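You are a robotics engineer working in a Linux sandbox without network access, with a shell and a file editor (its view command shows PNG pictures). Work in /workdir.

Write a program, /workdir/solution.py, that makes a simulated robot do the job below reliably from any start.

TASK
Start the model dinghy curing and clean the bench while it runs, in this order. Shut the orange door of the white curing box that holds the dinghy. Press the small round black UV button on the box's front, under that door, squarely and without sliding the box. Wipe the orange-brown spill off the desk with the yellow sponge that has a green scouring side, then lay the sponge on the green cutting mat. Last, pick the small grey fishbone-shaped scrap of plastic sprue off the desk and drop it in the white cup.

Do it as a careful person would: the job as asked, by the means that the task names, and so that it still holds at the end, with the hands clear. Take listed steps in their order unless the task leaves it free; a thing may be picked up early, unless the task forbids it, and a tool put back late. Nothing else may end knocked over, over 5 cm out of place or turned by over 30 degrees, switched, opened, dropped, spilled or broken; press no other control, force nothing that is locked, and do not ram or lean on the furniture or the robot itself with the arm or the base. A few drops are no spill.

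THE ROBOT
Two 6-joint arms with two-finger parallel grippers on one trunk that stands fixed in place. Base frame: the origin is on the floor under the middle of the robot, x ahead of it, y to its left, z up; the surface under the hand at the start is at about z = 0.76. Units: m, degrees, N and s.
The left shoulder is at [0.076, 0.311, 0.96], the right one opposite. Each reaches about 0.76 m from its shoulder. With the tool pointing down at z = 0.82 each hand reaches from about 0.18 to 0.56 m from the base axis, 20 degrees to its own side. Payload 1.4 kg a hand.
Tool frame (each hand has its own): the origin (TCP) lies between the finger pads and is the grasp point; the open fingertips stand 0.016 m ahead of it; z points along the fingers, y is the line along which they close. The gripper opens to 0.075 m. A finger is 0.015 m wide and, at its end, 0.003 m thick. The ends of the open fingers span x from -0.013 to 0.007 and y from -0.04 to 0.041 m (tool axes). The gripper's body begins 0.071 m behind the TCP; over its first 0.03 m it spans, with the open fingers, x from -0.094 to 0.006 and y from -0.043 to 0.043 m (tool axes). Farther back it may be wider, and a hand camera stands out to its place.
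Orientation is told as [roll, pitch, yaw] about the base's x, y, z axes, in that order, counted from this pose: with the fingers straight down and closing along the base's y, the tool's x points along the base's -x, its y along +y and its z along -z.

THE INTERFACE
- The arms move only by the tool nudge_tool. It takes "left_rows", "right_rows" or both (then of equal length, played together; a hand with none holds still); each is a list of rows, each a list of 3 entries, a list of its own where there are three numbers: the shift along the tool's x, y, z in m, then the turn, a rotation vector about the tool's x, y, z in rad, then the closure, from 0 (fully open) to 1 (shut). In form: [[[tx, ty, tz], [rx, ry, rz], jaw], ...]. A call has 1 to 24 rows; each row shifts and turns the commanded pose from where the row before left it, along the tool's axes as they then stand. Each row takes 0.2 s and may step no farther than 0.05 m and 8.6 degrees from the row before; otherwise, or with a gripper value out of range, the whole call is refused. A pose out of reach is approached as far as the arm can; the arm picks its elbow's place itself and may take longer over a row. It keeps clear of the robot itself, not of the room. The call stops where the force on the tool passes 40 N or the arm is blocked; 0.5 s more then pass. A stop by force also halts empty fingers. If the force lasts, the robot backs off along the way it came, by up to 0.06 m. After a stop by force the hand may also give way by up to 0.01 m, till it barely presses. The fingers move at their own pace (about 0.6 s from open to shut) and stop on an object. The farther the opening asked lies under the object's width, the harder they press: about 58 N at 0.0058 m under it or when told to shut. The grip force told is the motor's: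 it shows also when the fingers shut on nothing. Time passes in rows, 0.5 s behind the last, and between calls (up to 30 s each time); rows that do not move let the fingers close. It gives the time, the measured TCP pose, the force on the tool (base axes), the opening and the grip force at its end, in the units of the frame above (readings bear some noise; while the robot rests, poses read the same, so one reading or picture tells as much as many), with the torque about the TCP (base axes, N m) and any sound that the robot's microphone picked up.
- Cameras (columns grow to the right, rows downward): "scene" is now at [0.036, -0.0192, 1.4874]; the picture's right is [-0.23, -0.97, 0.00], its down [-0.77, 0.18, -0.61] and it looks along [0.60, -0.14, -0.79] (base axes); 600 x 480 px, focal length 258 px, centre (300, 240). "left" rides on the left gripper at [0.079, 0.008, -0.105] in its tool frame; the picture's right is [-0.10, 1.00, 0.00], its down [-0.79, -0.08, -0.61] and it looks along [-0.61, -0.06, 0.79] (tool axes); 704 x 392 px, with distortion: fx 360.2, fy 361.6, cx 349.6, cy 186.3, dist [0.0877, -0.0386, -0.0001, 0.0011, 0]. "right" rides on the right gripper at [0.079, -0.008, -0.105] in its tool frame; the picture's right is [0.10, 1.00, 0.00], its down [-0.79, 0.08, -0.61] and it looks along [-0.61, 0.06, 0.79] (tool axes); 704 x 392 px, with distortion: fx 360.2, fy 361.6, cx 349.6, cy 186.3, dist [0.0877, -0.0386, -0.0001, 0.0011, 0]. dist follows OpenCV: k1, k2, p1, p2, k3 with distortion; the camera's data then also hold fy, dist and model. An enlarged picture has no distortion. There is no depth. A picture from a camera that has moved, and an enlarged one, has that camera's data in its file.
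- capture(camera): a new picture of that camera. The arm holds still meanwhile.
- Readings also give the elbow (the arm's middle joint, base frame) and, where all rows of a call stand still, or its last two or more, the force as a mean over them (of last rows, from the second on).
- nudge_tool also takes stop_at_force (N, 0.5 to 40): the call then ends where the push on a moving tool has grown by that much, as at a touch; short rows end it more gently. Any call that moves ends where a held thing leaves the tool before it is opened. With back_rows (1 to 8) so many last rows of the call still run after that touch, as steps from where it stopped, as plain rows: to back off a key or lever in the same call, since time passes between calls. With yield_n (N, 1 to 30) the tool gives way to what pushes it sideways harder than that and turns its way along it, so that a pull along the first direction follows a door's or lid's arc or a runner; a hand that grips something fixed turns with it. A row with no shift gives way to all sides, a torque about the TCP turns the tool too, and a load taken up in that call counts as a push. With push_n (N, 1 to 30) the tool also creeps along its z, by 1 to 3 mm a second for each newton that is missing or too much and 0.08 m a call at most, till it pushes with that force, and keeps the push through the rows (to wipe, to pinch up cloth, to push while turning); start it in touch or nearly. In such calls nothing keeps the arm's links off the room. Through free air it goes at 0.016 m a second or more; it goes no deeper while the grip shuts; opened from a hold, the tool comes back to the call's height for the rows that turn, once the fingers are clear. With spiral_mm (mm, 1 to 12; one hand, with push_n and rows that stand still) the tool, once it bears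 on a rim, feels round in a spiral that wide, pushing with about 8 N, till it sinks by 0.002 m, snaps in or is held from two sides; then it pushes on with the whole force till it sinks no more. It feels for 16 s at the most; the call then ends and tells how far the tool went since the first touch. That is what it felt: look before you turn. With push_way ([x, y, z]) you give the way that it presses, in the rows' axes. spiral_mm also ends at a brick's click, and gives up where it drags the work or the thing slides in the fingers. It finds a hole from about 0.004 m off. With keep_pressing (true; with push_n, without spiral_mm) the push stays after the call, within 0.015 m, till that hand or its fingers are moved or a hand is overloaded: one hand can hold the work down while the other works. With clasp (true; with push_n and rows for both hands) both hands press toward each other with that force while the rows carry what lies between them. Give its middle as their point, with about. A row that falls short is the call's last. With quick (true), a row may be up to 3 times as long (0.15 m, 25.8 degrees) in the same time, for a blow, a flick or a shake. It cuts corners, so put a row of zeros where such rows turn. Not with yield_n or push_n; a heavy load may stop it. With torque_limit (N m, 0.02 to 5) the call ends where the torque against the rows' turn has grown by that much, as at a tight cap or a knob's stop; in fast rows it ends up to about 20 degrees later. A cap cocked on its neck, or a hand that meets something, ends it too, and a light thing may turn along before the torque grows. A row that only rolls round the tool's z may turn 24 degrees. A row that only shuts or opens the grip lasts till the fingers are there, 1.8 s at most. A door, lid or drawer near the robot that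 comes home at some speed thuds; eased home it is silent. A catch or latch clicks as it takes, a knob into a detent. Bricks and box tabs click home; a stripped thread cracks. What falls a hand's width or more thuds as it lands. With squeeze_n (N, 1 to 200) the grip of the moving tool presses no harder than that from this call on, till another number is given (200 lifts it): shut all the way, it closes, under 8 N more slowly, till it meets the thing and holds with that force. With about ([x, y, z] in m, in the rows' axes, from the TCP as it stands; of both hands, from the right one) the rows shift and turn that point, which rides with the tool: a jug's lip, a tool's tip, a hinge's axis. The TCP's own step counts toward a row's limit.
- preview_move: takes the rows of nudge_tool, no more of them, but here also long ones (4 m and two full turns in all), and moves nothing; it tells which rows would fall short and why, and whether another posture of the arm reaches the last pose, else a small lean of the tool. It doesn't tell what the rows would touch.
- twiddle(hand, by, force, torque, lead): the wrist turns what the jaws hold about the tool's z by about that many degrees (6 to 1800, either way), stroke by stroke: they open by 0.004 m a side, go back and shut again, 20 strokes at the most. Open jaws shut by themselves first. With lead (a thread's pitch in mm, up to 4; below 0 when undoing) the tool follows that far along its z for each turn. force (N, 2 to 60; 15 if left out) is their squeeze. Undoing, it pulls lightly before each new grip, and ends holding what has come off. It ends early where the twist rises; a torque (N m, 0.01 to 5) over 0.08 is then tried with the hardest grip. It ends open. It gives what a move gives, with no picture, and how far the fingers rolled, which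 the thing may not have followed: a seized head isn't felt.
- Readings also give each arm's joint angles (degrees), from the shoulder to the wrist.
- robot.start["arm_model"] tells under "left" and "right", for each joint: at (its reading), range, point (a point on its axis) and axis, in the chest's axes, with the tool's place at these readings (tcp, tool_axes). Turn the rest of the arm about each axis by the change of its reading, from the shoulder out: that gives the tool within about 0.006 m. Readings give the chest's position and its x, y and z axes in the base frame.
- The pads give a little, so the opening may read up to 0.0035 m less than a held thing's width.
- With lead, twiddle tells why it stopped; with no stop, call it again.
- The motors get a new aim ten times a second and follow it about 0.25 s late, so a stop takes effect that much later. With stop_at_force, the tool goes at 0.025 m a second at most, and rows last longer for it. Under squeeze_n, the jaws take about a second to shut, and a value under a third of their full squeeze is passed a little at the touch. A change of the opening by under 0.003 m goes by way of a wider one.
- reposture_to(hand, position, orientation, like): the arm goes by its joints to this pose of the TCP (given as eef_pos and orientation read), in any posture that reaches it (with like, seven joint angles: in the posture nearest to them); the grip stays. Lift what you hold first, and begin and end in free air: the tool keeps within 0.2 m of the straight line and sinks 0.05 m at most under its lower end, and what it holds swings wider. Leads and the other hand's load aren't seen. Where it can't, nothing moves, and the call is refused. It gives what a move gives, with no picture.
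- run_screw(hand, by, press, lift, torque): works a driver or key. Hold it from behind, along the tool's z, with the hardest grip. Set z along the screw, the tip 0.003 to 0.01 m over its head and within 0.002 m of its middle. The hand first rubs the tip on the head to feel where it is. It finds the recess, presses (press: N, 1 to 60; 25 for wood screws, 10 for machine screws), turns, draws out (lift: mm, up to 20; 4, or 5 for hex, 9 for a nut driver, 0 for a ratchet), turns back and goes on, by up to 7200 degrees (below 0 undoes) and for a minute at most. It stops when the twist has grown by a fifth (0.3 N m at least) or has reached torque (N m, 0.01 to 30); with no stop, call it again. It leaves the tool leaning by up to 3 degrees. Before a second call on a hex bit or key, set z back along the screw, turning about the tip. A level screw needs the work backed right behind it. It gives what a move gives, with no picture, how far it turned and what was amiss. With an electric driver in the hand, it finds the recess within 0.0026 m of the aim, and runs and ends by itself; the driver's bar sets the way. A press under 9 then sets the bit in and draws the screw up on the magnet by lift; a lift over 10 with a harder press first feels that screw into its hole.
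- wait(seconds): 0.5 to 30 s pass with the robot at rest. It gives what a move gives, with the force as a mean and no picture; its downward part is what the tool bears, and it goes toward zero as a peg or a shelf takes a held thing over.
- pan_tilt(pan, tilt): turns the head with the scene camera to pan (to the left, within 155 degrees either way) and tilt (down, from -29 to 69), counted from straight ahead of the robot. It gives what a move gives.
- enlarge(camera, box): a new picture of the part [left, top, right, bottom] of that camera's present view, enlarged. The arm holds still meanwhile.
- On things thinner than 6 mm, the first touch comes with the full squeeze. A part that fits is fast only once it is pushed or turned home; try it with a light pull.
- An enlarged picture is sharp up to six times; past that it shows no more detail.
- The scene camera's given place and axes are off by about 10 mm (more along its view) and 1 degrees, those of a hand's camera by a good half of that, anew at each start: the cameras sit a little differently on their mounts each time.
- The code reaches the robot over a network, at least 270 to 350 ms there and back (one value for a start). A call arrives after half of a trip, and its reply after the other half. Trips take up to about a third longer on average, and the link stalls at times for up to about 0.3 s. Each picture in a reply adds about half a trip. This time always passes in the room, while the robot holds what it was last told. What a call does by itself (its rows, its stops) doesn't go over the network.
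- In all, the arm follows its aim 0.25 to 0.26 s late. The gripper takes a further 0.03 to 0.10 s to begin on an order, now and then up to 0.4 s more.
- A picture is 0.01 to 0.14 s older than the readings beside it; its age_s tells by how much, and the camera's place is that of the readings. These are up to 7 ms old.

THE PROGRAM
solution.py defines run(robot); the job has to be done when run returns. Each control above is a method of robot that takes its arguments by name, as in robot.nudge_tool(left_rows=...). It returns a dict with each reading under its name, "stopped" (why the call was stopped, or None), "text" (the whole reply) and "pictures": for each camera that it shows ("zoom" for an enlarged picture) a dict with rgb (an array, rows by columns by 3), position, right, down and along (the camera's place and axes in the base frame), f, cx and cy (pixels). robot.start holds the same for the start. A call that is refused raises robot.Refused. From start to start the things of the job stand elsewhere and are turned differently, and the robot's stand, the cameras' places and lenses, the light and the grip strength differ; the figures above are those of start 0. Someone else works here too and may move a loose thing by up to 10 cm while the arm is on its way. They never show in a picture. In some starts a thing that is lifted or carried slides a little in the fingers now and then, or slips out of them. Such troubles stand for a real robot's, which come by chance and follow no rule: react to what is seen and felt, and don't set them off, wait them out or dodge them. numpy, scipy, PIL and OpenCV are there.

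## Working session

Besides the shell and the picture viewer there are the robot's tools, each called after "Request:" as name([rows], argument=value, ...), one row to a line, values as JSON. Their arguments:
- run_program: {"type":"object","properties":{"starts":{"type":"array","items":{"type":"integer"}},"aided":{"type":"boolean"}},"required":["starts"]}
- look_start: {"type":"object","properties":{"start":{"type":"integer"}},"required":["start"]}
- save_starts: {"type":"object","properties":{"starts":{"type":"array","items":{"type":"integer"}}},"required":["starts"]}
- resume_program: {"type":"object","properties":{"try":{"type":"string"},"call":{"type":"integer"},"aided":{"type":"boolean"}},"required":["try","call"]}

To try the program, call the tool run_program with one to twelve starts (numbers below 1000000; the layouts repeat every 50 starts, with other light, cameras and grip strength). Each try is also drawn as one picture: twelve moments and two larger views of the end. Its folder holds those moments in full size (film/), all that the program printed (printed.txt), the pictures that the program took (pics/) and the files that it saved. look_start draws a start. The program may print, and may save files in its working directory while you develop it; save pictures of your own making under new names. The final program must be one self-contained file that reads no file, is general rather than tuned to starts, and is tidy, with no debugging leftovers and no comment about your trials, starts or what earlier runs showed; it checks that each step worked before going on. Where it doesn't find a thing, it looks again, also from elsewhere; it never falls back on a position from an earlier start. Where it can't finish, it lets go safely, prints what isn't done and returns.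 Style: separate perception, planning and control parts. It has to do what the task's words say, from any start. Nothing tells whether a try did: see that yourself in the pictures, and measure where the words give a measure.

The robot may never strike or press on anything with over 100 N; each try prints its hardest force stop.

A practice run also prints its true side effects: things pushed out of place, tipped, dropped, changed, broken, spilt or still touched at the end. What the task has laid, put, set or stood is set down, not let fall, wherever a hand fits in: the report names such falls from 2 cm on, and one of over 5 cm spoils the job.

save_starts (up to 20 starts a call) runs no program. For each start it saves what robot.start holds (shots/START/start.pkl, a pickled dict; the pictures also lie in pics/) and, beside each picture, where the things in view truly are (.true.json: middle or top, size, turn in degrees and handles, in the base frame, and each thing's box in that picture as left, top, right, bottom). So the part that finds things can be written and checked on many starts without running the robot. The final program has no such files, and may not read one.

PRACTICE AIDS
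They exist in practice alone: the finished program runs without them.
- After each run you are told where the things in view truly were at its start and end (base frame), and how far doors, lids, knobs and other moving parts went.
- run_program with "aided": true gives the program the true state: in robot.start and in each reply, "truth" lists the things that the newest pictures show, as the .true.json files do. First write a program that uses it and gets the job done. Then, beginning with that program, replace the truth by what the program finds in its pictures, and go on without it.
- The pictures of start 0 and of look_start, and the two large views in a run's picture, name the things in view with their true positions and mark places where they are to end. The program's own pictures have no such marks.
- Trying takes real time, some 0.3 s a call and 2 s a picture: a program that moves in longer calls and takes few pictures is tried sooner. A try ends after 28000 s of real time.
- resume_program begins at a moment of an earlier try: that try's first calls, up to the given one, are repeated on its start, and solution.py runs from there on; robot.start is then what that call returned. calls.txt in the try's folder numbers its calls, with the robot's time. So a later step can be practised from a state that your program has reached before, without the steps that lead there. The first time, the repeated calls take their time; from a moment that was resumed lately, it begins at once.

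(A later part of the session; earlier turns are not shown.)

View /workdir/dev/h.png

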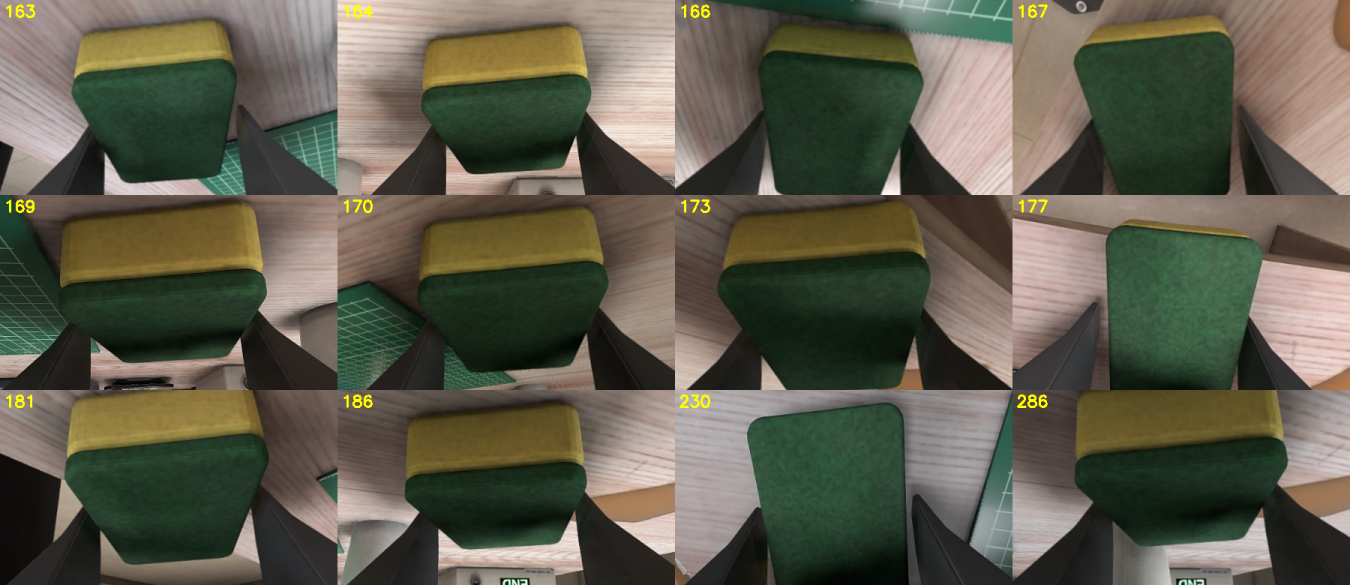

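```bash
cd /workdir && cp -r src src_bak6 && cat dev/build.sh && dev/build.sh harness full && wc -l solution.py src/*.py && cat dev/sum.sh && cat dev/harness.py dev/full.py
```

```text
#!/bin/sh
cd /workdir
python3 - "$@" <<'P'
import sys
parts=[open(f'src/{p}.py').read().strip('\n') for p in ('a_head','b_percep','c_plan','d_ctrl','e_job')]
s='\n\n\n'.join(parts)+'\n'
for a in sys.argv[1:]: s+=open(f'dev/{a}.py').read()
open('solution.py','w').write(s); compile(s,'s','exec')
P
  1956 solution.py
   177 src/a_head.py
   460 src/b_percep.py
   520 src/c_plan.py
   194 src/d_ctrl.py
   494 src/e_job.py
  3801 total
#!/bin/sh
# compact log summary of a run batch
for d in /workdir/runs/$1_start*; do
python3 - $d <<'P'
import sys,re
d=sys.argv[1]; out=[]
ab={'get_ready':'RDY','shut_door':'DOOR','press_button':'BTN','put_cup_back':'back','wipe_and_lay_sponge':'WIPE','drop_sprue':'SPR','move_cup':'mv','let_go':'LETGO','aim_at_cup':'','release_sponge':'rel'}
for l in open(d+'/log.txt'):
    w=l.split()
    if not w: continue
    if w[0]=='==': out.append(ab.get(w[1],w[1]))
    elif w[0]=='!!' and w[2] not in('move_cup','aim_at_cup'): out.append('<<'+' '.join(w[3:])+'>>')
    elif w[0].startswith('[') : out.append('{'+re.sub(r"[\[\]']|heard: ",'',' '.join(w[2:]))[:70]+'}')
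    elif w[0][0]=='#' and w[1]=='wet': out.append('w'+w[2])
    elif w[0][0]=='#' and w[1]=='incup': out.append('in'+w[2][0])
    elif w[0][0]=='#' and len(w)>2 and w[2]=='door_angle': out.append(w[3].rstrip('0').rstrip('.'))
print(d.split('start')[1],' '.join(x for x in out if x))
P
done


# ---- dev harness
import pickle as _pk, re as _re
np.set_printoptions(precision=4,suppress=True,linewidth=200)
_F=open('log.txt','w')
def say(*a): print(*a,file=_F,flush=True)
LOG=[]; TRUTH={}; VERB=[False]; NOW=[0.0]
class Spy:
    def __init__(s,robot): s._r=robot; s.start=robot.start; s.Refused=robot.Refused; s.n=0; s._t(robot.start)
    def _t(s,r):
        for t in r.get('truth',[]) or []:
            if 'centre' in t: TRUTH[t['name']]=t
        NOW[0]=r.get('time_s',NOW[0])
    def __getattr__(s,k):
        f=getattr(s._r,k)
        def w(**a):
            r=f(**a); s._t(r); s.n+=1
            if k in ('nudge_tool','reposture_to'):
                extra=[l for l in r['text'].split('\n') if not l.startswith(('left_','right_','chest','head ','time_s')) and 'joints allow' not in l and l.strip()]
                if extra or r['stopped']: say('  [%d t%.1f]'%(s.n,NOW[0]),r['stopped'] or '',extra)
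            return r
        return w
_send0=Hand._send
def _send(h,rows,**o):
    try: _send0(h,rows,**o)
    except Trouble: show(h,'   %d STOP'%h.robot.n); raise
def _shown(name):
    f=getattr(Hand,name)
    def w(h,*a,**k):
        n=h.robot.n
        try: return f(h,*a,**k)
        finally:
            if VERB[0] and h.robot.n>n: show(h,'   %d %s'%(h.robot.n,name[:3]))
    setattr(Hand,name,w)
for _n in ('follow','settle','open_to','shut','renew_command'): _shown(_n)
Hand._send=_send
def show(h,tag=''):
    r=h.reply; n=h.name
    say(tag,n[0],'t%.1f'%r['time_s'],'pos',(h.pose[:3,3]*1e3).round(1),'err',((h.pose-h.goal)[:3,3]*1e3).round(1),'lat %.1f'%((h.pose-h.goal)[:3,3]@h.goal[:3,1]*1e3),'F',r[n+'_force'],'gap',h.opening,r[n+'_grasp_force'])
_init0=View.__init__
def _init(v,picture,pose): _init0(v,picture,pose); v.picture=picture
View.__init__=_init
def keep(view,tag,**k):
    pic=dict(view.picture); pic['rgb']=cv2.imencode('.jpg',pic['rgb'],[1,96,cv2.IMWRITE_JPEG_SAMPLING_FACTOR,cv2.IMWRITE_JPEG_SAMPLING_FACTOR_444])[1]
    LOG.append(dict(tag=tag,pic=pic,pose=view.pose,T=dict(TRUTH),t=NOW[0],**k))
_best0=best_place; SC=[0]
def best_place(*a,**k):
    r=_best0(*a,**k); SC[0]=r[1]; return r
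def _wrap(name):
    f=globals()[name]
    def w(view,*a,**k):
        SC[0]=np.nan; r=f(view,*a,**k); keep(view,name,args=a,kw=k,result=r)
        txt=r if not isinstance(r,np.ndarray) else ('%s %.0f'%((r[:3,3]*1e3).round(1),yaw_of(r)) if r.shape==(4,4) else len(r))
        say(' #%d t%.0f %s%s'%(len(LOG)-1,NOW[0],name[5:],'*' if k.get('near') or name=='trace_cup' else ''),txt,'%.2f'%SC[0] if SC[0]==SC[0] else '')
        return r
    globals()[name]=w
    if name[5:] in FINDERS: FINDERS[name[5:]]=w
for _n in [n for n in list(globals()) if n.startswith(('find_','trace_')) and n!='find_fingertips']: _wrap(_n)
NEAR_FINDERS.update(cup=trace_cup,sponge=partial(find_sponge,near=True),sprue=partial(find_sprue,near=True))
def save(job=None):
    _pk.dump(LOG,open('log.pkl','wb'))
VERB[0]=True
_run0=run
def _step(name):
    f=getattr(Job,name)
    def w(j,*a,**k):
        say('==',name,'t%.0f'%NOW[0], 'call',j.head.robot.n)
        try: return f(j,*a,**k)
        except Exception as e:
            say('!! Trouble',name,e)
            if not isinstance(e,Trouble): import traceback; say(traceback.format_exc())
            raise
    setattr(Job,name,w)
for _n in ('get_ready','shut_door','press_button','put_cup_back','wipe_and_lay_sponge','drop_sprue','move_cup','let_go','aim_at_cup','release_sponge','open_door_wide','drag_sprue_nearer'): _step(_n)
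_wet0=is_wet
def is_wet(view,points):
    r=_wet0(view,points)
    if len(points)==1: keep(view,'wet'); say(' #%d wet'%(len(LOG)-1),r.sum())
    return r
_rd0=read_display; _D=[]
def read_display(view,box):
    r=_rd0(view,box); _D.append(r); keep(view,'display'); say(' #%d display %.2f'%(len(LOG)-1,(r*_D[0]).sum())); return r
_sic0=sprue_is_in_cup
def sprue_is_in_cup(view,cup):
    r=_sic0(view,cup); keep(view,'incup',cup=cup); say(' #%d incup'%(len(LOG)-1),r); return r
_open0=Hand.open_to
def _open(h,o):
    sp=h.taken_at is not None and h.opening<0.029 and len(h.load)==3
    if sp: keep(h.look(),'drop'); keep(JOB[0].head.close_up(JOB[0].bench.cup[:3,3]+0.06*UP,0.06),'drop')
    _open0(h,o)
Hand.open_to=_open
_str0=Hand.straddle
def _str(h,g):
    say('>> straddle'); _str0(h,g); say('<< straddle'); keep(h.look(),'astride')
Hand.straddle=_str
JOB=[]; _ji=Job.__init__
def _jinit(j,r): _ji(j,r); JOB.append(j)
Job.__init__=_jinit
def run(robot):
    try:
        _run0(Spy(robot)); j=JOB[0]; j.bench.cup is None or keep(j.head.close_up(j.bench.cup[:3,3]+0.04*UP,0.06),'end',cup=j.bench.cup)
    finally: save()
```

```bash
cd /workdir && cat src/a_head.py src/b_percep.py
```

```text
"""Start the curing box and clean the bench.

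The head camera maps the desk, each arm is calibrated on the cutting mat, and
every grasp or press is aimed once more through the camera of its own hand.

Parts: geometry, perception, planning, control, and the job that uses them.
Units are metres, degrees and newtons. Poses are 4 x 4 matrices in the base frame.
"""
import copy
import itertools
from dataclasses import dataclass, field, replace
from functools import partial

import cv2
import numpy as np
from scipy.optimize import least_squares
from scipy.spatial.transform import Rotation

# =============================================================================
# Geometry
# =============================================================================

UP = np.array([0.0, 0.0, 1.0])
DESK_Z = 0.76
# The front left top corner of the plate that the robot's arms stand on.
STAND_CORNER = (0.155, 0.42, 0.895)

# Sizes of the things. Each has its own frame on the desk, with z up.
MAT_SIZE = np.array([0.22, 0.30, 0.003])
SPONGE_SIZE, SCOURER_THICKNESS = np.array([0.092, 0.062, 0.032]), 0.006
SPRUE_LENGTH, RIB_SPACING = 0.06, 0.021
CUP_RADIUS, CUP_FOOT_RADIUS, CUP_HEIGHT = 0.028, 0.0225, 0.06
# The box's frame is under the middle of its front, with x pointing into it.
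BOX_SIZE = np.array([0.18, 0.20, 0.19])
BUTTON, BUTTON_RADIUS, RING_RADIUS = np.array([-0.004, -0.065, 0.027]), 0.0088, 0.00725
DISPLAY, DISPLAY_HALF = np.array([0.0, 0.01, 0.031]), np.array([0.0295, 0.0105])
HINGE = np.array([-0.003, 0.101, 0.0])
DOOR_WIDTH, DOOR_BOTTOM = 0.20, 0.052
SPILL_GRID = 0.003

# Between the ends of the fingers, in the tool frame: their foremost point, and the middle of their width.
FINGERTIP, PAD_END = np.array([0.004, 0.0, 0.016]), np.array([0.0, 0.0, 0.016])
FULL_OPENING, HAND_CAMERA = 0.075, (0.079, 0.0, -0.105)
TOOL_DOWN = np.diag([-1.0, 1.0, -1.0])


class Trouble(Exception):
    """A try at a step of the job went wrong."""


class DeadEnd(Trouble):
    """Trying the step again would not help."""


def rotation(axes, angles):
    return Rotation.from_euler(axes, angles, degrees=True).as_matrix()


def rigid(turn, place):
    """Poses from rotation matrices and positions (both may be stacked)."""
    turn, place = np.asarray(turn), np.asarray(place)
    pose = np.zeros(np.broadcast_shapes(turn.shape[:-2], place.shape[:-1]) + (4, 4))
    pose[..., :3, :3], pose[..., :3, 3], pose[..., 3, 3] = turn, place, 1.0
    return pose


def on_desk(x, y, yaw=0.0, z=DESK_Z):
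    return rigid(rotation("z", yaw), [x, y, z])


def apply(pose, points):
    return np.asarray(points) @ pose[:3, :3].T + pose[:3, 3]


def shifted(pose, shift):
    return rigid(pose[..., :3, :3], pose[..., :3, 3] + shift)


def yaw_of(pose):
    return np.degrees(np.arctan2(pose[1, 0], pose[0, 0]))


def direction(heading):
    return np.array([np.cos(np.radians(heading)), np.sin(np.radians(heading)), 0.0])


def apart(first, second):
    """Distance along the desk between two poses."""
    return np.linalg.norm(first[:2, 3] - second[:2, 3])


def tool_pose(point, heading, tilt, roll=0.0, tool_point=(0.0, 0.0, 0.0)):
    """Pose with tool_point at point, the fingers leaning by tilt from straight down toward heading."""
    angles = np.stack(np.broadcast_arrays(heading, np.negative(tilt), roll), -1)
    turn = rotation("ZYZ", angles.reshape(-1, 3)).reshape(angles.shape + (3,)) @ TOOL_DOWN
    return rigid(turn, point - turn @ np.asarray(tool_point))


def between(start, end, step=0.02, turn_step=4.0):
    """Poses along the straight way from start (left out) to end."""
    turn = Rotation.from_matrix(start[:3, :3].T @ end[:3, :3]).as_rotvec(degrees=True)
    shift = end[:3, 3] - start[:3, 3]
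    count = int(np.ceil(max(np.linalg.norm(shift) / step, np.linalg.norm(turn) / turn_step, 1.0)))
    part = np.arange(1, count + 1)[:, None] / count
    return rigid(start[:3, :3] @ Rotation.from_rotvec(part * turn, degrees=True).as_matrix(),
                 start[:3, 3] + part * shift)


def door_pose(box, angle):
    """Frame at the hinge: the door runs along -y and its outer face looks along -x."""
    return box @ rigid(rotation("z", -angle), HINGE)


class Arm:
    """Kinematics of one arm. Joints: swing, shoulder, elbow, wrist pitch, wrist yaw, roll."""

    LOW = np.array([-140.0, -88.0, 2.0, -88.0, -88.0, -118.0])
    HIGH = np.array([140.0, 118.0, 175.0, 88.0, 88.0, 118.0])
    SHOULDER_OUT, UPPER, WRIST = 0.02, 0.264, 0.074
    FORE, FORE_BEND = np.hypot(0.245, 0.06), np.arctan2(0.06, 0.245)
    WRIST_TO_TOOL = np.array([0.044, 0.0, 0.1663])

    def __init__(self, side, offsets=np.zeros(6), shift=np.zeros(3)):
        """offsets and shift are what the true joints and base differ by from those read."""
        self.side, self.offsets, self.shift = side, offsets, shift
        self.base = np.array([0.06, 0.3 * side, 0.96]) + shift

    def links(self, joints):
        """Tool poses, and the places of elbow, wrist pitch motor and wrist yaw motor."""
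        swing, shoulder, elbow, pitch, yaw, roll = np.radians(np.atleast_2d(joints) + self.offsets).T
        out = np.stack([np.cos(swing), np.sin(swing), 0 * swing], -1)

        def along(angle):
            return out * np.sin(angle)[:, None] + UP * np.cos(angle)[:, None]

        lean = shoulder + elbow + pitch - np.pi
        at_elbow = self.base + self.SHOULDER_OUT * out + self.UPPER * along(shoulder)
        at_pitch = at_elbow + self.FORE * along(shoulder + elbow - self.FORE_BEND)
        at_wrist = at_pitch - self.WRIST * along(lean)
        turn = (Rotation.from_euler("z", swing[:, None])
                * Rotation.from_euler("YXZ", np.c_[lean, yaw, roll])).as_matrix() @ TOOL_DOWN
        tool = rigid(turn, at_wrist + turn @ self.WRIST_TO_TOOL)
        return tool, at_elbow, at_pitch, at_wrist + 0.055 * along(lean + np.pi / 2)

    def pose(self, joints):
        poses = self.links(joints)[0]
        return poses[0] if np.ndim(joints) == 1 else poses

    def joints(self, poses):
        """Joint angles for tool poses; not-a-number where a pose is too far away."""
        stack = np.reshape(poses, (-1, 4, 4))
        wrist = stack[:, :3, 3] - stack[:, :3, :3] @ self.WRIST_TO_TOOL - self.base
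        swing = np.arctan2(wrist[:, 1], wrist[:, 0])
        local = Rotation.from_euler("z", -swing[:, None]).as_matrix() @ stack[:, :3, :3] @ TOOL_DOWN
        lean = np.arctan2(local[:, 0, 2], local[:, 2, 2])
        yaw = -np.arcsin(np.clip(local[:, 1, 2], -1, 1))
        roll = np.arctan2(local[:, 1, 0], local[:, 1, 1])
        out = np.hypot(wrist[:, 0], wrist[:, 1]) - self.SHOULDER_OUT + self.WRIST * np.sin(lean)
        up = wrist[:, 2] + self.WRIST * np.cos(lean)
        span = np.hypot(out, up)
        with np.errstate(invalid="ignore"):
            shoulder = np.arctan2(out, up) - np.arccos(
                (self.UPPER ** 2 + span ** 2 - self.FORE ** 2) / (2 * self.UPPER * span))
        elbow = np.arctan2(out - self.UPPER * np.sin(shoulder), up - self.UPPER * np.cos(shoulder))
        elbow = (elbow + self.FORE_BEND - shoulder) % (2 * np.pi)
        joints = np.degrees(np.c_[swing, shoulder, elbow, lean - shoulder - elbow + np.pi, yaw, roll])
        joints -= self.offsets
        return joints[0] if np.ndim(poses) == 2 else joints

    def slack(self, joints):
        """Degrees left to the nearest joint limit or to a stretched elbow."""
        joints = np.atleast_2d(joints)
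        room = np.minimum(joints - self.LOW, self.HIGH - joints).min(-1)
        return np.nan_to_num(np.minimum(room, (joints[:, 2] - 30.0) / 2), nan=-90.0)

    def heading_to(self, point):
        return np.degrees(np.arctan2(point[1] - self.base[1], point[0] - self.base[0]))
# =============================================================================
# Perception
# =============================================================================

def camera_pose(picture):
    return rigid(np.column_stack([picture["right"], picture["down"], picture["along"]]), picture["position"])


def ramp(values, zero, one):
    return np.clip((values - zero) / (one - zero), 0.0, 1.0)


def grid(*axes):
    return np.stack(np.meshgrid(*axes, indexing="ij"), -1)


def pick(image, pixels, outside=0.0):
    """Values of an image at an array of pixels (two axes, then column and row)."""
    return cv2.remap(np.asarray(image, np.float32), np.asarray(pixels, np.float32), None, cv2.INTER_LINEAR,
                     borderMode=cv2.BORDER_CONSTANT, borderValue=outside)


def meet_level(camera, rays, height):
    """Where rays of a camera meet the level plane at that height."""
    way = rays @ camera[:3, :3].T
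    return camera[:3, 3] + way * ((height - camera[2, 3]) / np.minimum(way[..., 2:], -1e-3))


def largest_patch(mask):
    count, labels, stats, _ = cv2.connectedComponentsWithStats(mask.astype(np.uint8))
    return labels == 1 + np.argmax(stats[1:, cv2.CC_STAT_AREA]) if count > 1 else mask.astype(bool)


class View:
    """A picture and its camera's pose. Colours are logarithms, counted from the desk's wood."""

    def __init__(self, picture, pose):
        self.pose, self.rgb = pose, np.asarray(picture["rgb"])
        self.focal = np.array([picture["f"], picture.get("fy", picture["f"])])
        self.centre = np.array([picture["cx"], picture["cy"]]) - 0.5
        self.lens = np.array(picture.get("dist", np.zeros(5)), float)
        red, green, blue = np.moveaxis(np.log(cv2.GaussianBlur(self.rgb.astype(np.float32), (0, 0), 0.6) + 8), -1, 0)
        colours = np.stack([(red + green + blue) / 3, green - red, blue - green])
        desk = grid(np.arange(0.22, 0.75, 0.005), np.arange(-0.5, 0.33, 0.005), [DESK_Z])[:, :, 0]
        seen = np.array([self.sample(channel, desk).ravel() for channel in colours]).T
        seen = seen[(seen[:, 1] < -0.02) & (seen[:, 2] > -0.3) & (seen[:, 0] > 4.3)]
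        wood = np.median(seen, axis=0) if len(seen) > 30 else np.array([5.15, -0.13, -0.04])
        self.light, self.green, self.blue = colours - wood[:, None, None].astype(np.float32)

    def seen_from(self, pose):
        other = copy.copy(self)
        other.pose = pose
        return other

    def project(self, points):
        """Pixels (column, row) of points; far outside the picture for those behind the camera."""
        local = (np.asarray(points) - self.pose[:3, 3]) @ self.pose[:3, :3]
        flat = np.clip(local[..., :2] / np.maximum(local[..., 2:], 1e-6), -1.3, 1.3)
        square = (flat ** 2).sum(-1, keepdims=True)
        return self.centre + self.focal * flat * (1 + square * (self.lens[0] + square * self.lens[1]))

    def rays(self, pixels):
        """Directions of pixels in the camera's own axes."""
        flat = bent = (np.asarray(pixels) - self.centre) / self.focal
        for _ in range(5):
            square = (flat ** 2).sum(-1, keepdims=True)
            flat = bent / (1 + square * (self.lens[0] + square * self.lens[1]))
        return np.concatenate([flat, np.ones_like(flat[..., :1])], -1)

    def sample(self, image, points, outside=0.0):
        return pick(image, self.project(points), outside)


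# ---- The mat, and calibration on it -----------------------------------------

def mat_outline(view):
    """Rays to points on the mat's edge, where it borders on bare wood."""
    teal = (view.green > 0.3) & (view.green + 2.8 * view.blue > 0.0) & (view.blue < 0.08)
    teal = cv2.morphologyEx(teal.astype(np.uint8), cv2.MORPH_CLOSE, np.ones((3, 3), np.uint8))
    patch = largest_patch(cv2.morphologyEx(teal, cv2.MORPH_OPEN, np.ones((3, 3), np.uint8)))
    if patch.sum() < 1500:
        raise Trouble("the mat is not to be seen")
    contours, _ = cv2.findContours(patch.astype(np.uint8), cv2.RETR_EXTERNAL, cv2.CHAIN_APPROX_NONE)
    edge = max(contours, key=len)[:, 0].astype(float)
    along = np.roll(edge, -5, 0) - np.roll(edge, 5, 0)
    outward = np.c_[-along[:, 1], along[:, 0]] / np.maximum(np.linalg.norm(along, axis=1, keepdims=True), 1)
    steps = np.arange(-3.5, 3.6, 0.5)
    across = edge[:, None] + steps[:, None] * outward[:, None]
    red = pick(view.rgb[..., 0], across)
    rise = np.clip(np.diff(red), 0, None) ** 2
    middle = rise @ (steps[1:] - 0.25) / (rise.sum(1) + 1e-6)
    green, blue, light = (pick(image, across, 9.0)[:, -1] for image in (view.green, view.blue, view.light))
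    on_wood = (np.abs(green) < 0.15) & (np.abs(blue) < 0.15) & (np.abs(light) < 0.45)
    if on_wood.sum() < 100:
        raise Trouble("the mat's edge is not to be seen")
    return view.rays((edge + middle[:, None] * outward)[on_wood][::3])


def mat_misfit(rays, camera, mat):
    """How far outside the mat's outline each ray passes."""
    local = np.linalg.inv(mat) @ camera
    return np.minimum(*((np.abs(meet_level(local, rays, height)[:, :2]) - MAT_SIZE[:2] / 2).max(1)
                        for height in (0.0, MAT_SIZE[2])))


def fit(misfit, spread):
    """Unknowns, each expected within its spread of zero, that bring most of the misfits (m) to zero."""
    unknowns = np.zeros(len(spread))
    for tolerance in (0.02, 0.004, 0.001):
        def residuals(change):
            scaled = misfit((unknowns + change) * spread) / tolerance
            return np.r_[np.sign(scaled) * np.sqrt(np.log1p(scaled ** 2)) * 12 / np.sqrt(len(scaled)),
                         unknowns + change]
        unknowns = unknowns + least_squares(residuals, np.zeros(len(spread)), max_nfev=30).x
    return unknowns * spread, np.median(np.abs(misfit(unknowns * spread)))


def rough_mat(view):
    points = meet_level(view.pose, mat_outline(view), DESK_Z)
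    (x, y), sides, angle = cv2.minAreaRect(points[:, :2].astype(np.float32))
    return on_desk(x, y, (angle + 90.0 * (sides[0] > sides[1]) + 90.0) % 180.0 - 90.0)


def calibrate_head(view, mat):
    """The camera's true pose within its told one, and the mat's pose."""
    def poses(unknowns):
        return (rigid(rotation("xyz", unknowns[:3]), unknowns[3:6]), mat @ on_desk(*unknowns[6:], z=0.0))

    def misfit(unknowns):
        correction, moved_mat = poses(unknowns)
        return mat_misfit(rays, view.pose @ correction, moved_mat)

    rays = mat_outline(view)
    unknowns, error = fit(misfit, np.array([1.0, 1.0, 1.0, 0.01, 0.01, 0.02, 0.2, 0.2, 20.0]))
    if error > 0.0015:
        raise Trouble("the green patch is not shaped like the mat")
    return poses(unknowns)


# ---- Things, found by laying probe points of their shape over the picture -----

def placed(points, places):
    """Points of a thing's frame, for each of the places (x, y, z, yaw)."""
    cos, sin = np.cos(np.radians(places[:, 3:])), np.sin(np.radians(places[:, 3:]))
    x, y, z = np.asarray(points).T
    return np.stack([cos * x - sin * y, sin * x + cos * y, z + 0 * cos], -1) + places[:, None, :3]


def spots(around, reach, step):
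    """A square grid of points on the desk."""
    offsets = np.arange(-reach, reach + step / 2, step)
    return grid(around[0] + offsets, around[1] + offsets, [DESK_Z])[:, :, 0]


def turned_places(points, yaws):
    return np.c_[np.repeat(points, len(yaws), 0), np.tile(yaws, len(points))]
< truncated lines 334-361 >
..., outside, places):
    """By how much the image is brighter at each inside probe than at its outside partner."""
    return np.nan_to_num(view.sample(image, placed(inside, places), np.nan)
                         - view.sample(image, placed(outside, places), np.nan))


def rectangle_probes(half, margin):
    """Points along the sides of a rectangle that is grown by margin; the corners are left out."""
    along = np.linspace(-0.75, 0.75, 7)
    return np.array([point for sign in (-1, 1) for part in along
                     for point in ([sign * (half[0] + margin), part * half[1], 0.0],
                                   [part * half[0], sign * (half[1] + margin), 0.0])])


def find_sponge(view, around, reach, near=False):
    """The sponge, by the outline of its green side."""
    green = ramp(view.green, 0.15, 0.4) * ramp(view.green + 2.8 * view.blue, 0.05, -0.1)
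    margins, top = (0.0008, 0.002, 0.005), SPONGE_SIZE[2] * UP
    inside, outside = (np.vstack([rectangle_probes(SPONGE_SIZE / 2, sign * margin) + top for margin in margins])
                       for sign in (-1, 1))

    def greenness(points, places):
        return np.minimum(*(view.sample(green, placed(points - drop * UP, places), np.nan)
                            for drop in (0.0, SCOURER_THICKNESS)))

    def score(places):
        return np.nan_to_num(greenness(inside, places) - greenness(outside, places)).mean(1)

    points = spots(around, reach, 0.005)
    points = points[view.sample(green, points + top) > 0.5]
    pose, value = best_place(view, score, turned_places(points, np.arange(-90, 90, 10)), 0.002, 4.0, near)
    return pose if value > 0.45 else None


def find_sprue(view, around, reach, near=False):
    """The sprue: a spine and three ribs that are bluer than the wood on both their sides."""
    cool = np.clip(view.green + view.blue, -0.1, 0.3)
    spine = [(x, 0.0, 0.002) for x in (-0.027, -0.016, -0.011, -0.006, 0.006, 0.01, 0.014, 0.027)]
    ribs = [(x, y, 0.002) for x in (-0.021, 0.0, 0.021) for y in (-0.011, -0.006, 0.006, 0.011)]
    bones = np.array(spine + ribs)
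    aside = np.array([(0.0, 0.004, 0.0)] * len(spine) + [(0.004, 0.0, 0.0)] * len(ribs))

    def score(places):
        on, left, right = (view.sample(cool, placed(bones + side * aside, places)) for side in (0, -1, 1))
        ridge = on - np.maximum(left, right)
        return (np.minimum(ridge, 0.06) + 0.3 * ridge).mean(1)

    points = spots(around, reach, 0.0015)
    level = view.sample(cool, points + 0.002 * UP)
    wood = (np.abs(view.green) < 0.2) & (view.light > (-1.5 if near else -0.6))
    bare = cv2.blur(view.sample(wood, points), (21, 21)) > 0.7
    stands_out = np.where(bare, cv2.blur(level, (3, 3)) - cv2.blur(level, (13, 13)), -1.0)
    points = points.reshape(-1, 3)[np.argsort(-stands_out.ravel())[:1200]]
    pose, value = best_place(view, score, turned_places(points, np.arange(-90, 90, 5)), 0.001, 2.0, near)
    return pose if value > 0.05 else None


def cup_probes(elevation):
    """The cup as seen along +x from above: its outline and its rim, each as points with outward normals."""
    sight = np.array([np.cos(elevation), 0.0, -np.sin(elevation)])

    def arc(radius, height, first, last, count):
        out = np.array([direction(angle) for angle in np.linspace(first, last, count)])
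        normals = np.cross(sight, np.cross(UP, out))
        return np.stack([radius * out + height * UP, normals / np.linalg.norm(normals, axis=1, keepdims=True)])

    walls = [arc(CUP_FOOT_RADIUS + part * (CUP_RADIUS - CUP_FOOT_RADIUS), part * CUP_HEIGHT, -90, 90, 2)
             for part in np.linspace(0.05, 0.85, 7)]
    outline = [arc(CUP_RADIUS, CUP_HEIGHT, -75, 75, 9), arc(CUP_FOOT_RADIUS, 0.0, 120, 240, 5), *walls]
    return np.concatenate(outline, 1), arc(CUP_RADIUS - 0.0007, CUP_HEIGHT, 0, 345, 24)


def find_cup(view, around, reach):
    """The cup from well above: an even grey shape whose rim is a bright ring."""
    eye = view.pose[:3, 3]
    grey = ramp(view.green, -0.06, 0.03) * ramp(view.green + view.blue, 0.34, 0.24) * ramp(view.light, -1.4, -1.0)
    tone = np.where(view.green + view.blue < 0.3, view.green, -0.1)
    points = spots(around, reach, 0.002)
    points = points[cv2.blur(view.sample(grey, points + 0.045 * UP), (11, 11)) > 0.6]
    if not len(points):
        return None
    sight = np.median(points, axis=0) + 0.04 * UP - eye
    (edge, outward), (rim, rim_outward) = cup_probes(np.arctan2(-sight[2], np.hypot(*sight[:2])))
    body = np.array([(0.0, y, z) for y in (-0.018, 0.0, 0.018) for z in (0.012, 0.03, 0.048)])

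    def score(places):
        places = facing_away(places, eye)
        shade = np.abs(contrast(view, view.light, edge - 0.001 * outward, edge + 0.001 * outward, places))
        tint = contrast(view, tone, edge - 0.002 * outward, edge + 0.002 * outward, places)
        shine = contrast(view, view.light, rim, rim - 0.002 * rim_outward, places)
        parts = [np.clip(part, -1, 1).mean(1) for part in (shade / 0.15, tint / 0.07, shine / 0.12)]
        return np.mean(parts, axis=0) * view.sample(grey, placed(body, places)).mean(1)

    pose, value = best_place(view, score, turned_places(points, [0.0]), 0.0015, 0.0)
    return pose if value > 0.5 else None


def edge_field(view):
    """For each pixel: cosine and sine of twice the direction of its edge's slope, and how distinct that edge is."""
    slopes = np.array([cv2.Sobel(image, -1, 1, 0) + 1j * cv2.Sobel(image, -1, 0, 1)
                       for image in (view.light, 1.5 * view.green)]) / 8
    squares, energy = (slopes ** 2).sum(0), (np.abs(slopes) ** 2).sum(0)
    edges = cv2.GaussianBlur(np.dstack([squares.real, squares.imag, energy]), (0, 0), 0.8)
    return cv2.GaussianBlur(edges / (edges[..., 2:] + 0.02 ** 2), (0, 0), 0.7)


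def trace_cup(view, around, reach):
    """The cup from near by, before any background: edges must run along both sides, the rim and the foot."""
    def on_wall(angles, heights):
        return np.array([(CUP_FOOT_RADIUS + height * (CUP_RADIUS - CUP_FOOT_RADIUS)) * direction(angle)
                         + height * CUP_HEIGHT * UP for height in heights for angle in angles])

    sides = [on_wall([angle], np.linspace(0.05, 0.95, 9)) for angle in (90, -90)]
    arcs = [on_wall(middle + np.linspace(-half, half, 9), [height])
            for middle, half, height in ((0, 80, 1.0), (180, 80, 1.0), (180, 70, 0.0))]
    lines, front = np.vstack(sides + arcs), on_wall((155, 180, 205), (0.2, 0.4, 0.6))
    edges = edge_field(view)

    def score(places):
        places = facing_away(places, view.pose[:3, 3])
        pixels = view.project(placed(lines, places)).reshape(len(places), 5, 9, 2)
        across = np.exp(2j * np.angle(np.diff(pixels, axis=2) @ [1j, -1]))
        seen = pick(edges, ((pixels[:, :, 1:] + pixels[:, :, :-1]) / 2).reshape(len(places), -1, 2))
        seen = seen.reshape(len(places), 5, 8, 3)
        support = (seen[..., 0] * across.real + seen[..., 1] * across.imag).mean(2)
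        roughness = view.sample(edges[..., 2], placed(front, places)).mean(1)
        return support @ [0.13, 0.13, 0.12, 0.13, 0.09] + 0.4 * support[:, :4].min(1) - 0.2 * roughness

    points = spots(around, reach, 0.002).reshape(-1, 1, 3) + np.arange(-0.012, 0.019, 0.002)[:, None] * UP
    pose, value = best_place(view, score, turned_places(points.reshape(-1, 3), [0.0]), 0.001, 0.0, near=True)
    return pose if value > 0.38 else None


def sprue_is_in_cup(view, cup):
    """Whether a thin shape that is bluer than the cup shows in its mouth. The bright rim is left out."""
    mouth = cup[:3, 3] + CUP_HEIGHT * UP
    toward_eye = (view.pose[:3, 3] - mouth) * [1, 1, 0]
    points = spots(mouth, CUP_RADIUS + 0.005, 0.0005) + (mouth[2] - DESK_Z) * UP
    inside = np.linalg.norm(points - mouth - 0.002 * toward_eye / np.linalg.norm(toward_eye), axis=-1) < 0.0245
    light = view.sample(view.light, points)
    inside &= cv2.dilate(light, np.ones((5, 5))) < np.median(light[inside]) + 0.3
    cool = cv2.GaussianBlur(view.sample(view.green + view.blue, points), (0, 0), 1.0)
    cool = np.where(inside, cool, np.maximum(cool, np.median(cool[inside])))
    thin = cv2.morphologyEx(cool, cv2.MORPH_TOPHAT, cv2.getStructuringElement(cv2.MORPH_ELLIPSE, (15, 15)))
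    return np.percentile(thin[inside], 99.0) > 0.045


def button_probes(radius):
    return np.array([BUTTON + [0.0, radius * x, radius * y] for x, y, _ in map(direction, np.arange(0, 360, 15))])


def darkness(view, inside, outside, places):
    return np.clip(contrast(view, -view.light, inside, outside, places) / 0.6, -1.0, 1.0).mean(1)


def find_box(view, around, reach):
    """The curing box, by its white roof with the dark gap under it, its display and its button."""
    white = ramp(view.green, 0.0, 0.04) * ramp(view.green, 0.26, 0.2) * ramp(view.light, -0.3, -0.1)
    roof = grid([0.01, 0.04], np.linspace(-0.085, 0.085, 5), [BOX_SIZE[2]]).reshape(-1, 3)
    eaves = grid([0.0], np.linspace(-0.085, 0.085, 12), [BOX_SIZE[2] - 0.005]).reshape(-1, 3)

    def button(margin):
        return button_probes(BUTTON_RADIUS + margin)[::2] + [0.002, 0.0, 0.0]

    def display(margin):
        return DISPLAY + rectangle_probes(DISPLAY_HALF, margin)[:, [2, 0, 1]]

    def score(places):
        total = 0.0
        for margin in (0.001, 0.003):
            total += (darkness(view, button(-margin), button(margin), places)
                      + darkness(view, display(-margin), display(margin), places)
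                      + darkness(view, eaves - margin * UP, eaves + margin * UP, places)) / 6
        return total * view.sample(white, placed(roof, places)).mean(1)

    points = spots(around, reach, 0.003)
    points = points[cv2.blur(view.sample(white, points + [0.025, 0.0, BOX_SIZE[2]]), (41, 9)) > 0.7]
    pose, value = best_place(view, score, turned_places(points, np.arange(-12, 13, 4)), 0.002, 2.0)
    return pose if value > 0.25 else None


def find_door_angle(view, box):
    """How far the orange door stands open, by its free edge and its upper and lower edges."""
    orange = ramp(view.green, -0.2, -0.45)
    half = np.array([DOOR_WIDTH, BOX_SIZE[2] - DOOR_BOTTOM]) / 2
    angles = np.arange(-3.0, 112.0, 0.25)
    hinge = apply(box, HINGE)
    places = np.c_[np.tile(hinge, (len(angles), 1)), yaw_of(box) - angles]
    scores = 0.0
    for margin in (0.002, 0.005, 0.012):
        inside, outside = (rectangle_probes(half, sign * margin)[:, [2, 0, 1]] + [0, -half[0], DOOR_BOTTOM + half[1]]
                           for sign in (-1, 1))
        scores += contrast(view, orange, inside, outside, places).mean(1) / 3
    return angles[np.argmax(scores)] if scores.max() > 0.25 else None


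def find_fingertips(views):
    """Pixels of the two open fingertips: the tops of the shapes that stay dark in all the views."""
    brightest = np.max([view.light + 0.8 * np.clip(np.abs(view.green - 0.1) - 0.1, 0.0, 1.0) for view in views], 0)
    tips, first_row = [], 90
    for left, right in ((190, 340), (370, 520)):
        window = np.exp(brightest[first_row:230, left:right])
        level = (np.percentile(window[70:], 10) + np.percentile(window[:40], 30)) / 2
        finger = largest_patch(cv2.morphologyEx((window < level).astype(np.uint8), cv2.MORPH_OPEN, np.ones((3, 3))))
        end = np.argmax(finger.any(1)) + 6
        columns = np.nonzero(finger[:end])[1]
        tips.append((left + columns.mean(), first_row + end - 0.5 - len(columns) / 8.0))
    return np.array(tips)


def calibrate_mount(views, mount, opening):
    """The hand camera's true pose on the tool, from where it sees the fingertips; None if they don't fit."""
    tips = np.array([[0.0055, side * (opening / 2 + 0.002), 0.0148] for side in (-1, 1)])
    rays = views[0].rays(find_fingertips(views)) @ mount[:3, :3].T
    rays /= np.linalg.norm(rays, axis=1, keepdims=True)
    across = np.eye(3) - rays[:, :, None] * rays[:, None]
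    place = np.linalg.lstsq(across.reshape(-1, 3), (across @ tips[..., None]).ravel(), rcond=None)[0]
    error = np.linalg.norm(across @ (tips - place)[..., None])
    if error > 0.002 or np.linalg.norm(place - mount[:3, 3]) > 0.03:
        return None
    return rigid(mount[:3, :3], place)


def calibrate_arm(side, sights, mount, mat):
    """The arm's true kinematics, from sights of the mat: pairs of joint angles and outline rays."""
    def misfit(unknowns):
        arm = Arm(side, unknowns[:6], unknowns[6:])
        return np.concatenate([mat_misfit(rays, arm.pose(joints) @ mount, mat) for joints, rays in sights])

    unknowns, error = fit(misfit, np.array([1.0, 0.7, 0.7, 3.0, 3.0, 3.0, 0.012, 0.012, 0.012]))
    return Arm(side, unknowns[:6], unknowns[6:]) if error < 0.002 else None


def find_button(view, box):
    """The box's pose as it appears from near by: by the dark button, and then by the white ring on it."""
    def dark(places):
        return darkness(view, button_probes(0.005), button_probes(0.012), places)

    def ring(places):
        on, inside, outside = (view.sample(view.light, placed(button_probes(RING_RADIUS + grown), places))
                               for grown in (0.0, -0.001, 0.001))
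        return np.clip((on - (inside + outside) / 2) / 0.6, -0.5, 1.0).mean(1)

    def across(pose, reach, step):
        offsets = np.arange(-reach, reach + step / 2, step)
        return apply(pose, grid([0.0], offsets, offsets).reshape(-1, 3))

    places = across(box, 0.04, 0.001)
    scores = dark(turned_places(places, [yaw_of(box)]))
    rough = rigid(box[:3, :3], places[np.argmax(scores)])
    sight = apply(rough, BUTTON) - view.pose[:3, 3]
    points = across(rough, 0.005, 0.0005) + np.linspace(-0.2, 0.2, 11)[:, None, None] * sight
    pose, value = best_place(view, ring, turned_places(points.reshape(-1, 3), [yaw_of(box)]), 0.0006, 0.0, near=True)
    return pose if scores.max() > 0.6 and value > 0.3 else None


def read_display(view, box):
    """The pattern on the box's display, scaled so that the product of two like ones sums to 1."""
    steps = np.linspace(-0.85, 0.85, 40)
    pattern = view.sample(view.light, apply(box, DISPLAY + grid([0.0], *np.outer(DISPLAY_HALF, steps))[0]))
    pattern = cv2.GaussianBlur(pattern, (0, 0), 1.0) - pattern.mean()
    return pattern / np.linalg.norm(pattern)


def is_wet(view, points):
    """Where on a grid of points the desk is brown with spill."""
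    brown = (view.green > -0.45) & (view.green < 0.3 * view.blue + 0.12) & (view.light > -0.8)
    return view.sample(-view.blue * brown, points) > 0.2


def find_spill(view, around, reach):
    """Points on and closely round the largest brown patch of the desk."""
    points = spots(around, reach, SPILL_GRID)
    patch = largest_patch(cv2.morphologyEx(is_wet(view, points).astype(np.uint8), cv2.MORPH_OPEN, np.ones((5, 5))))
    if patch.sum() * SPILL_GRID ** 2 < 0.001:
        return None
    return points[cv2.dilate(patch.astype(np.uint8), np.ones((7, 7))) > 0]
```

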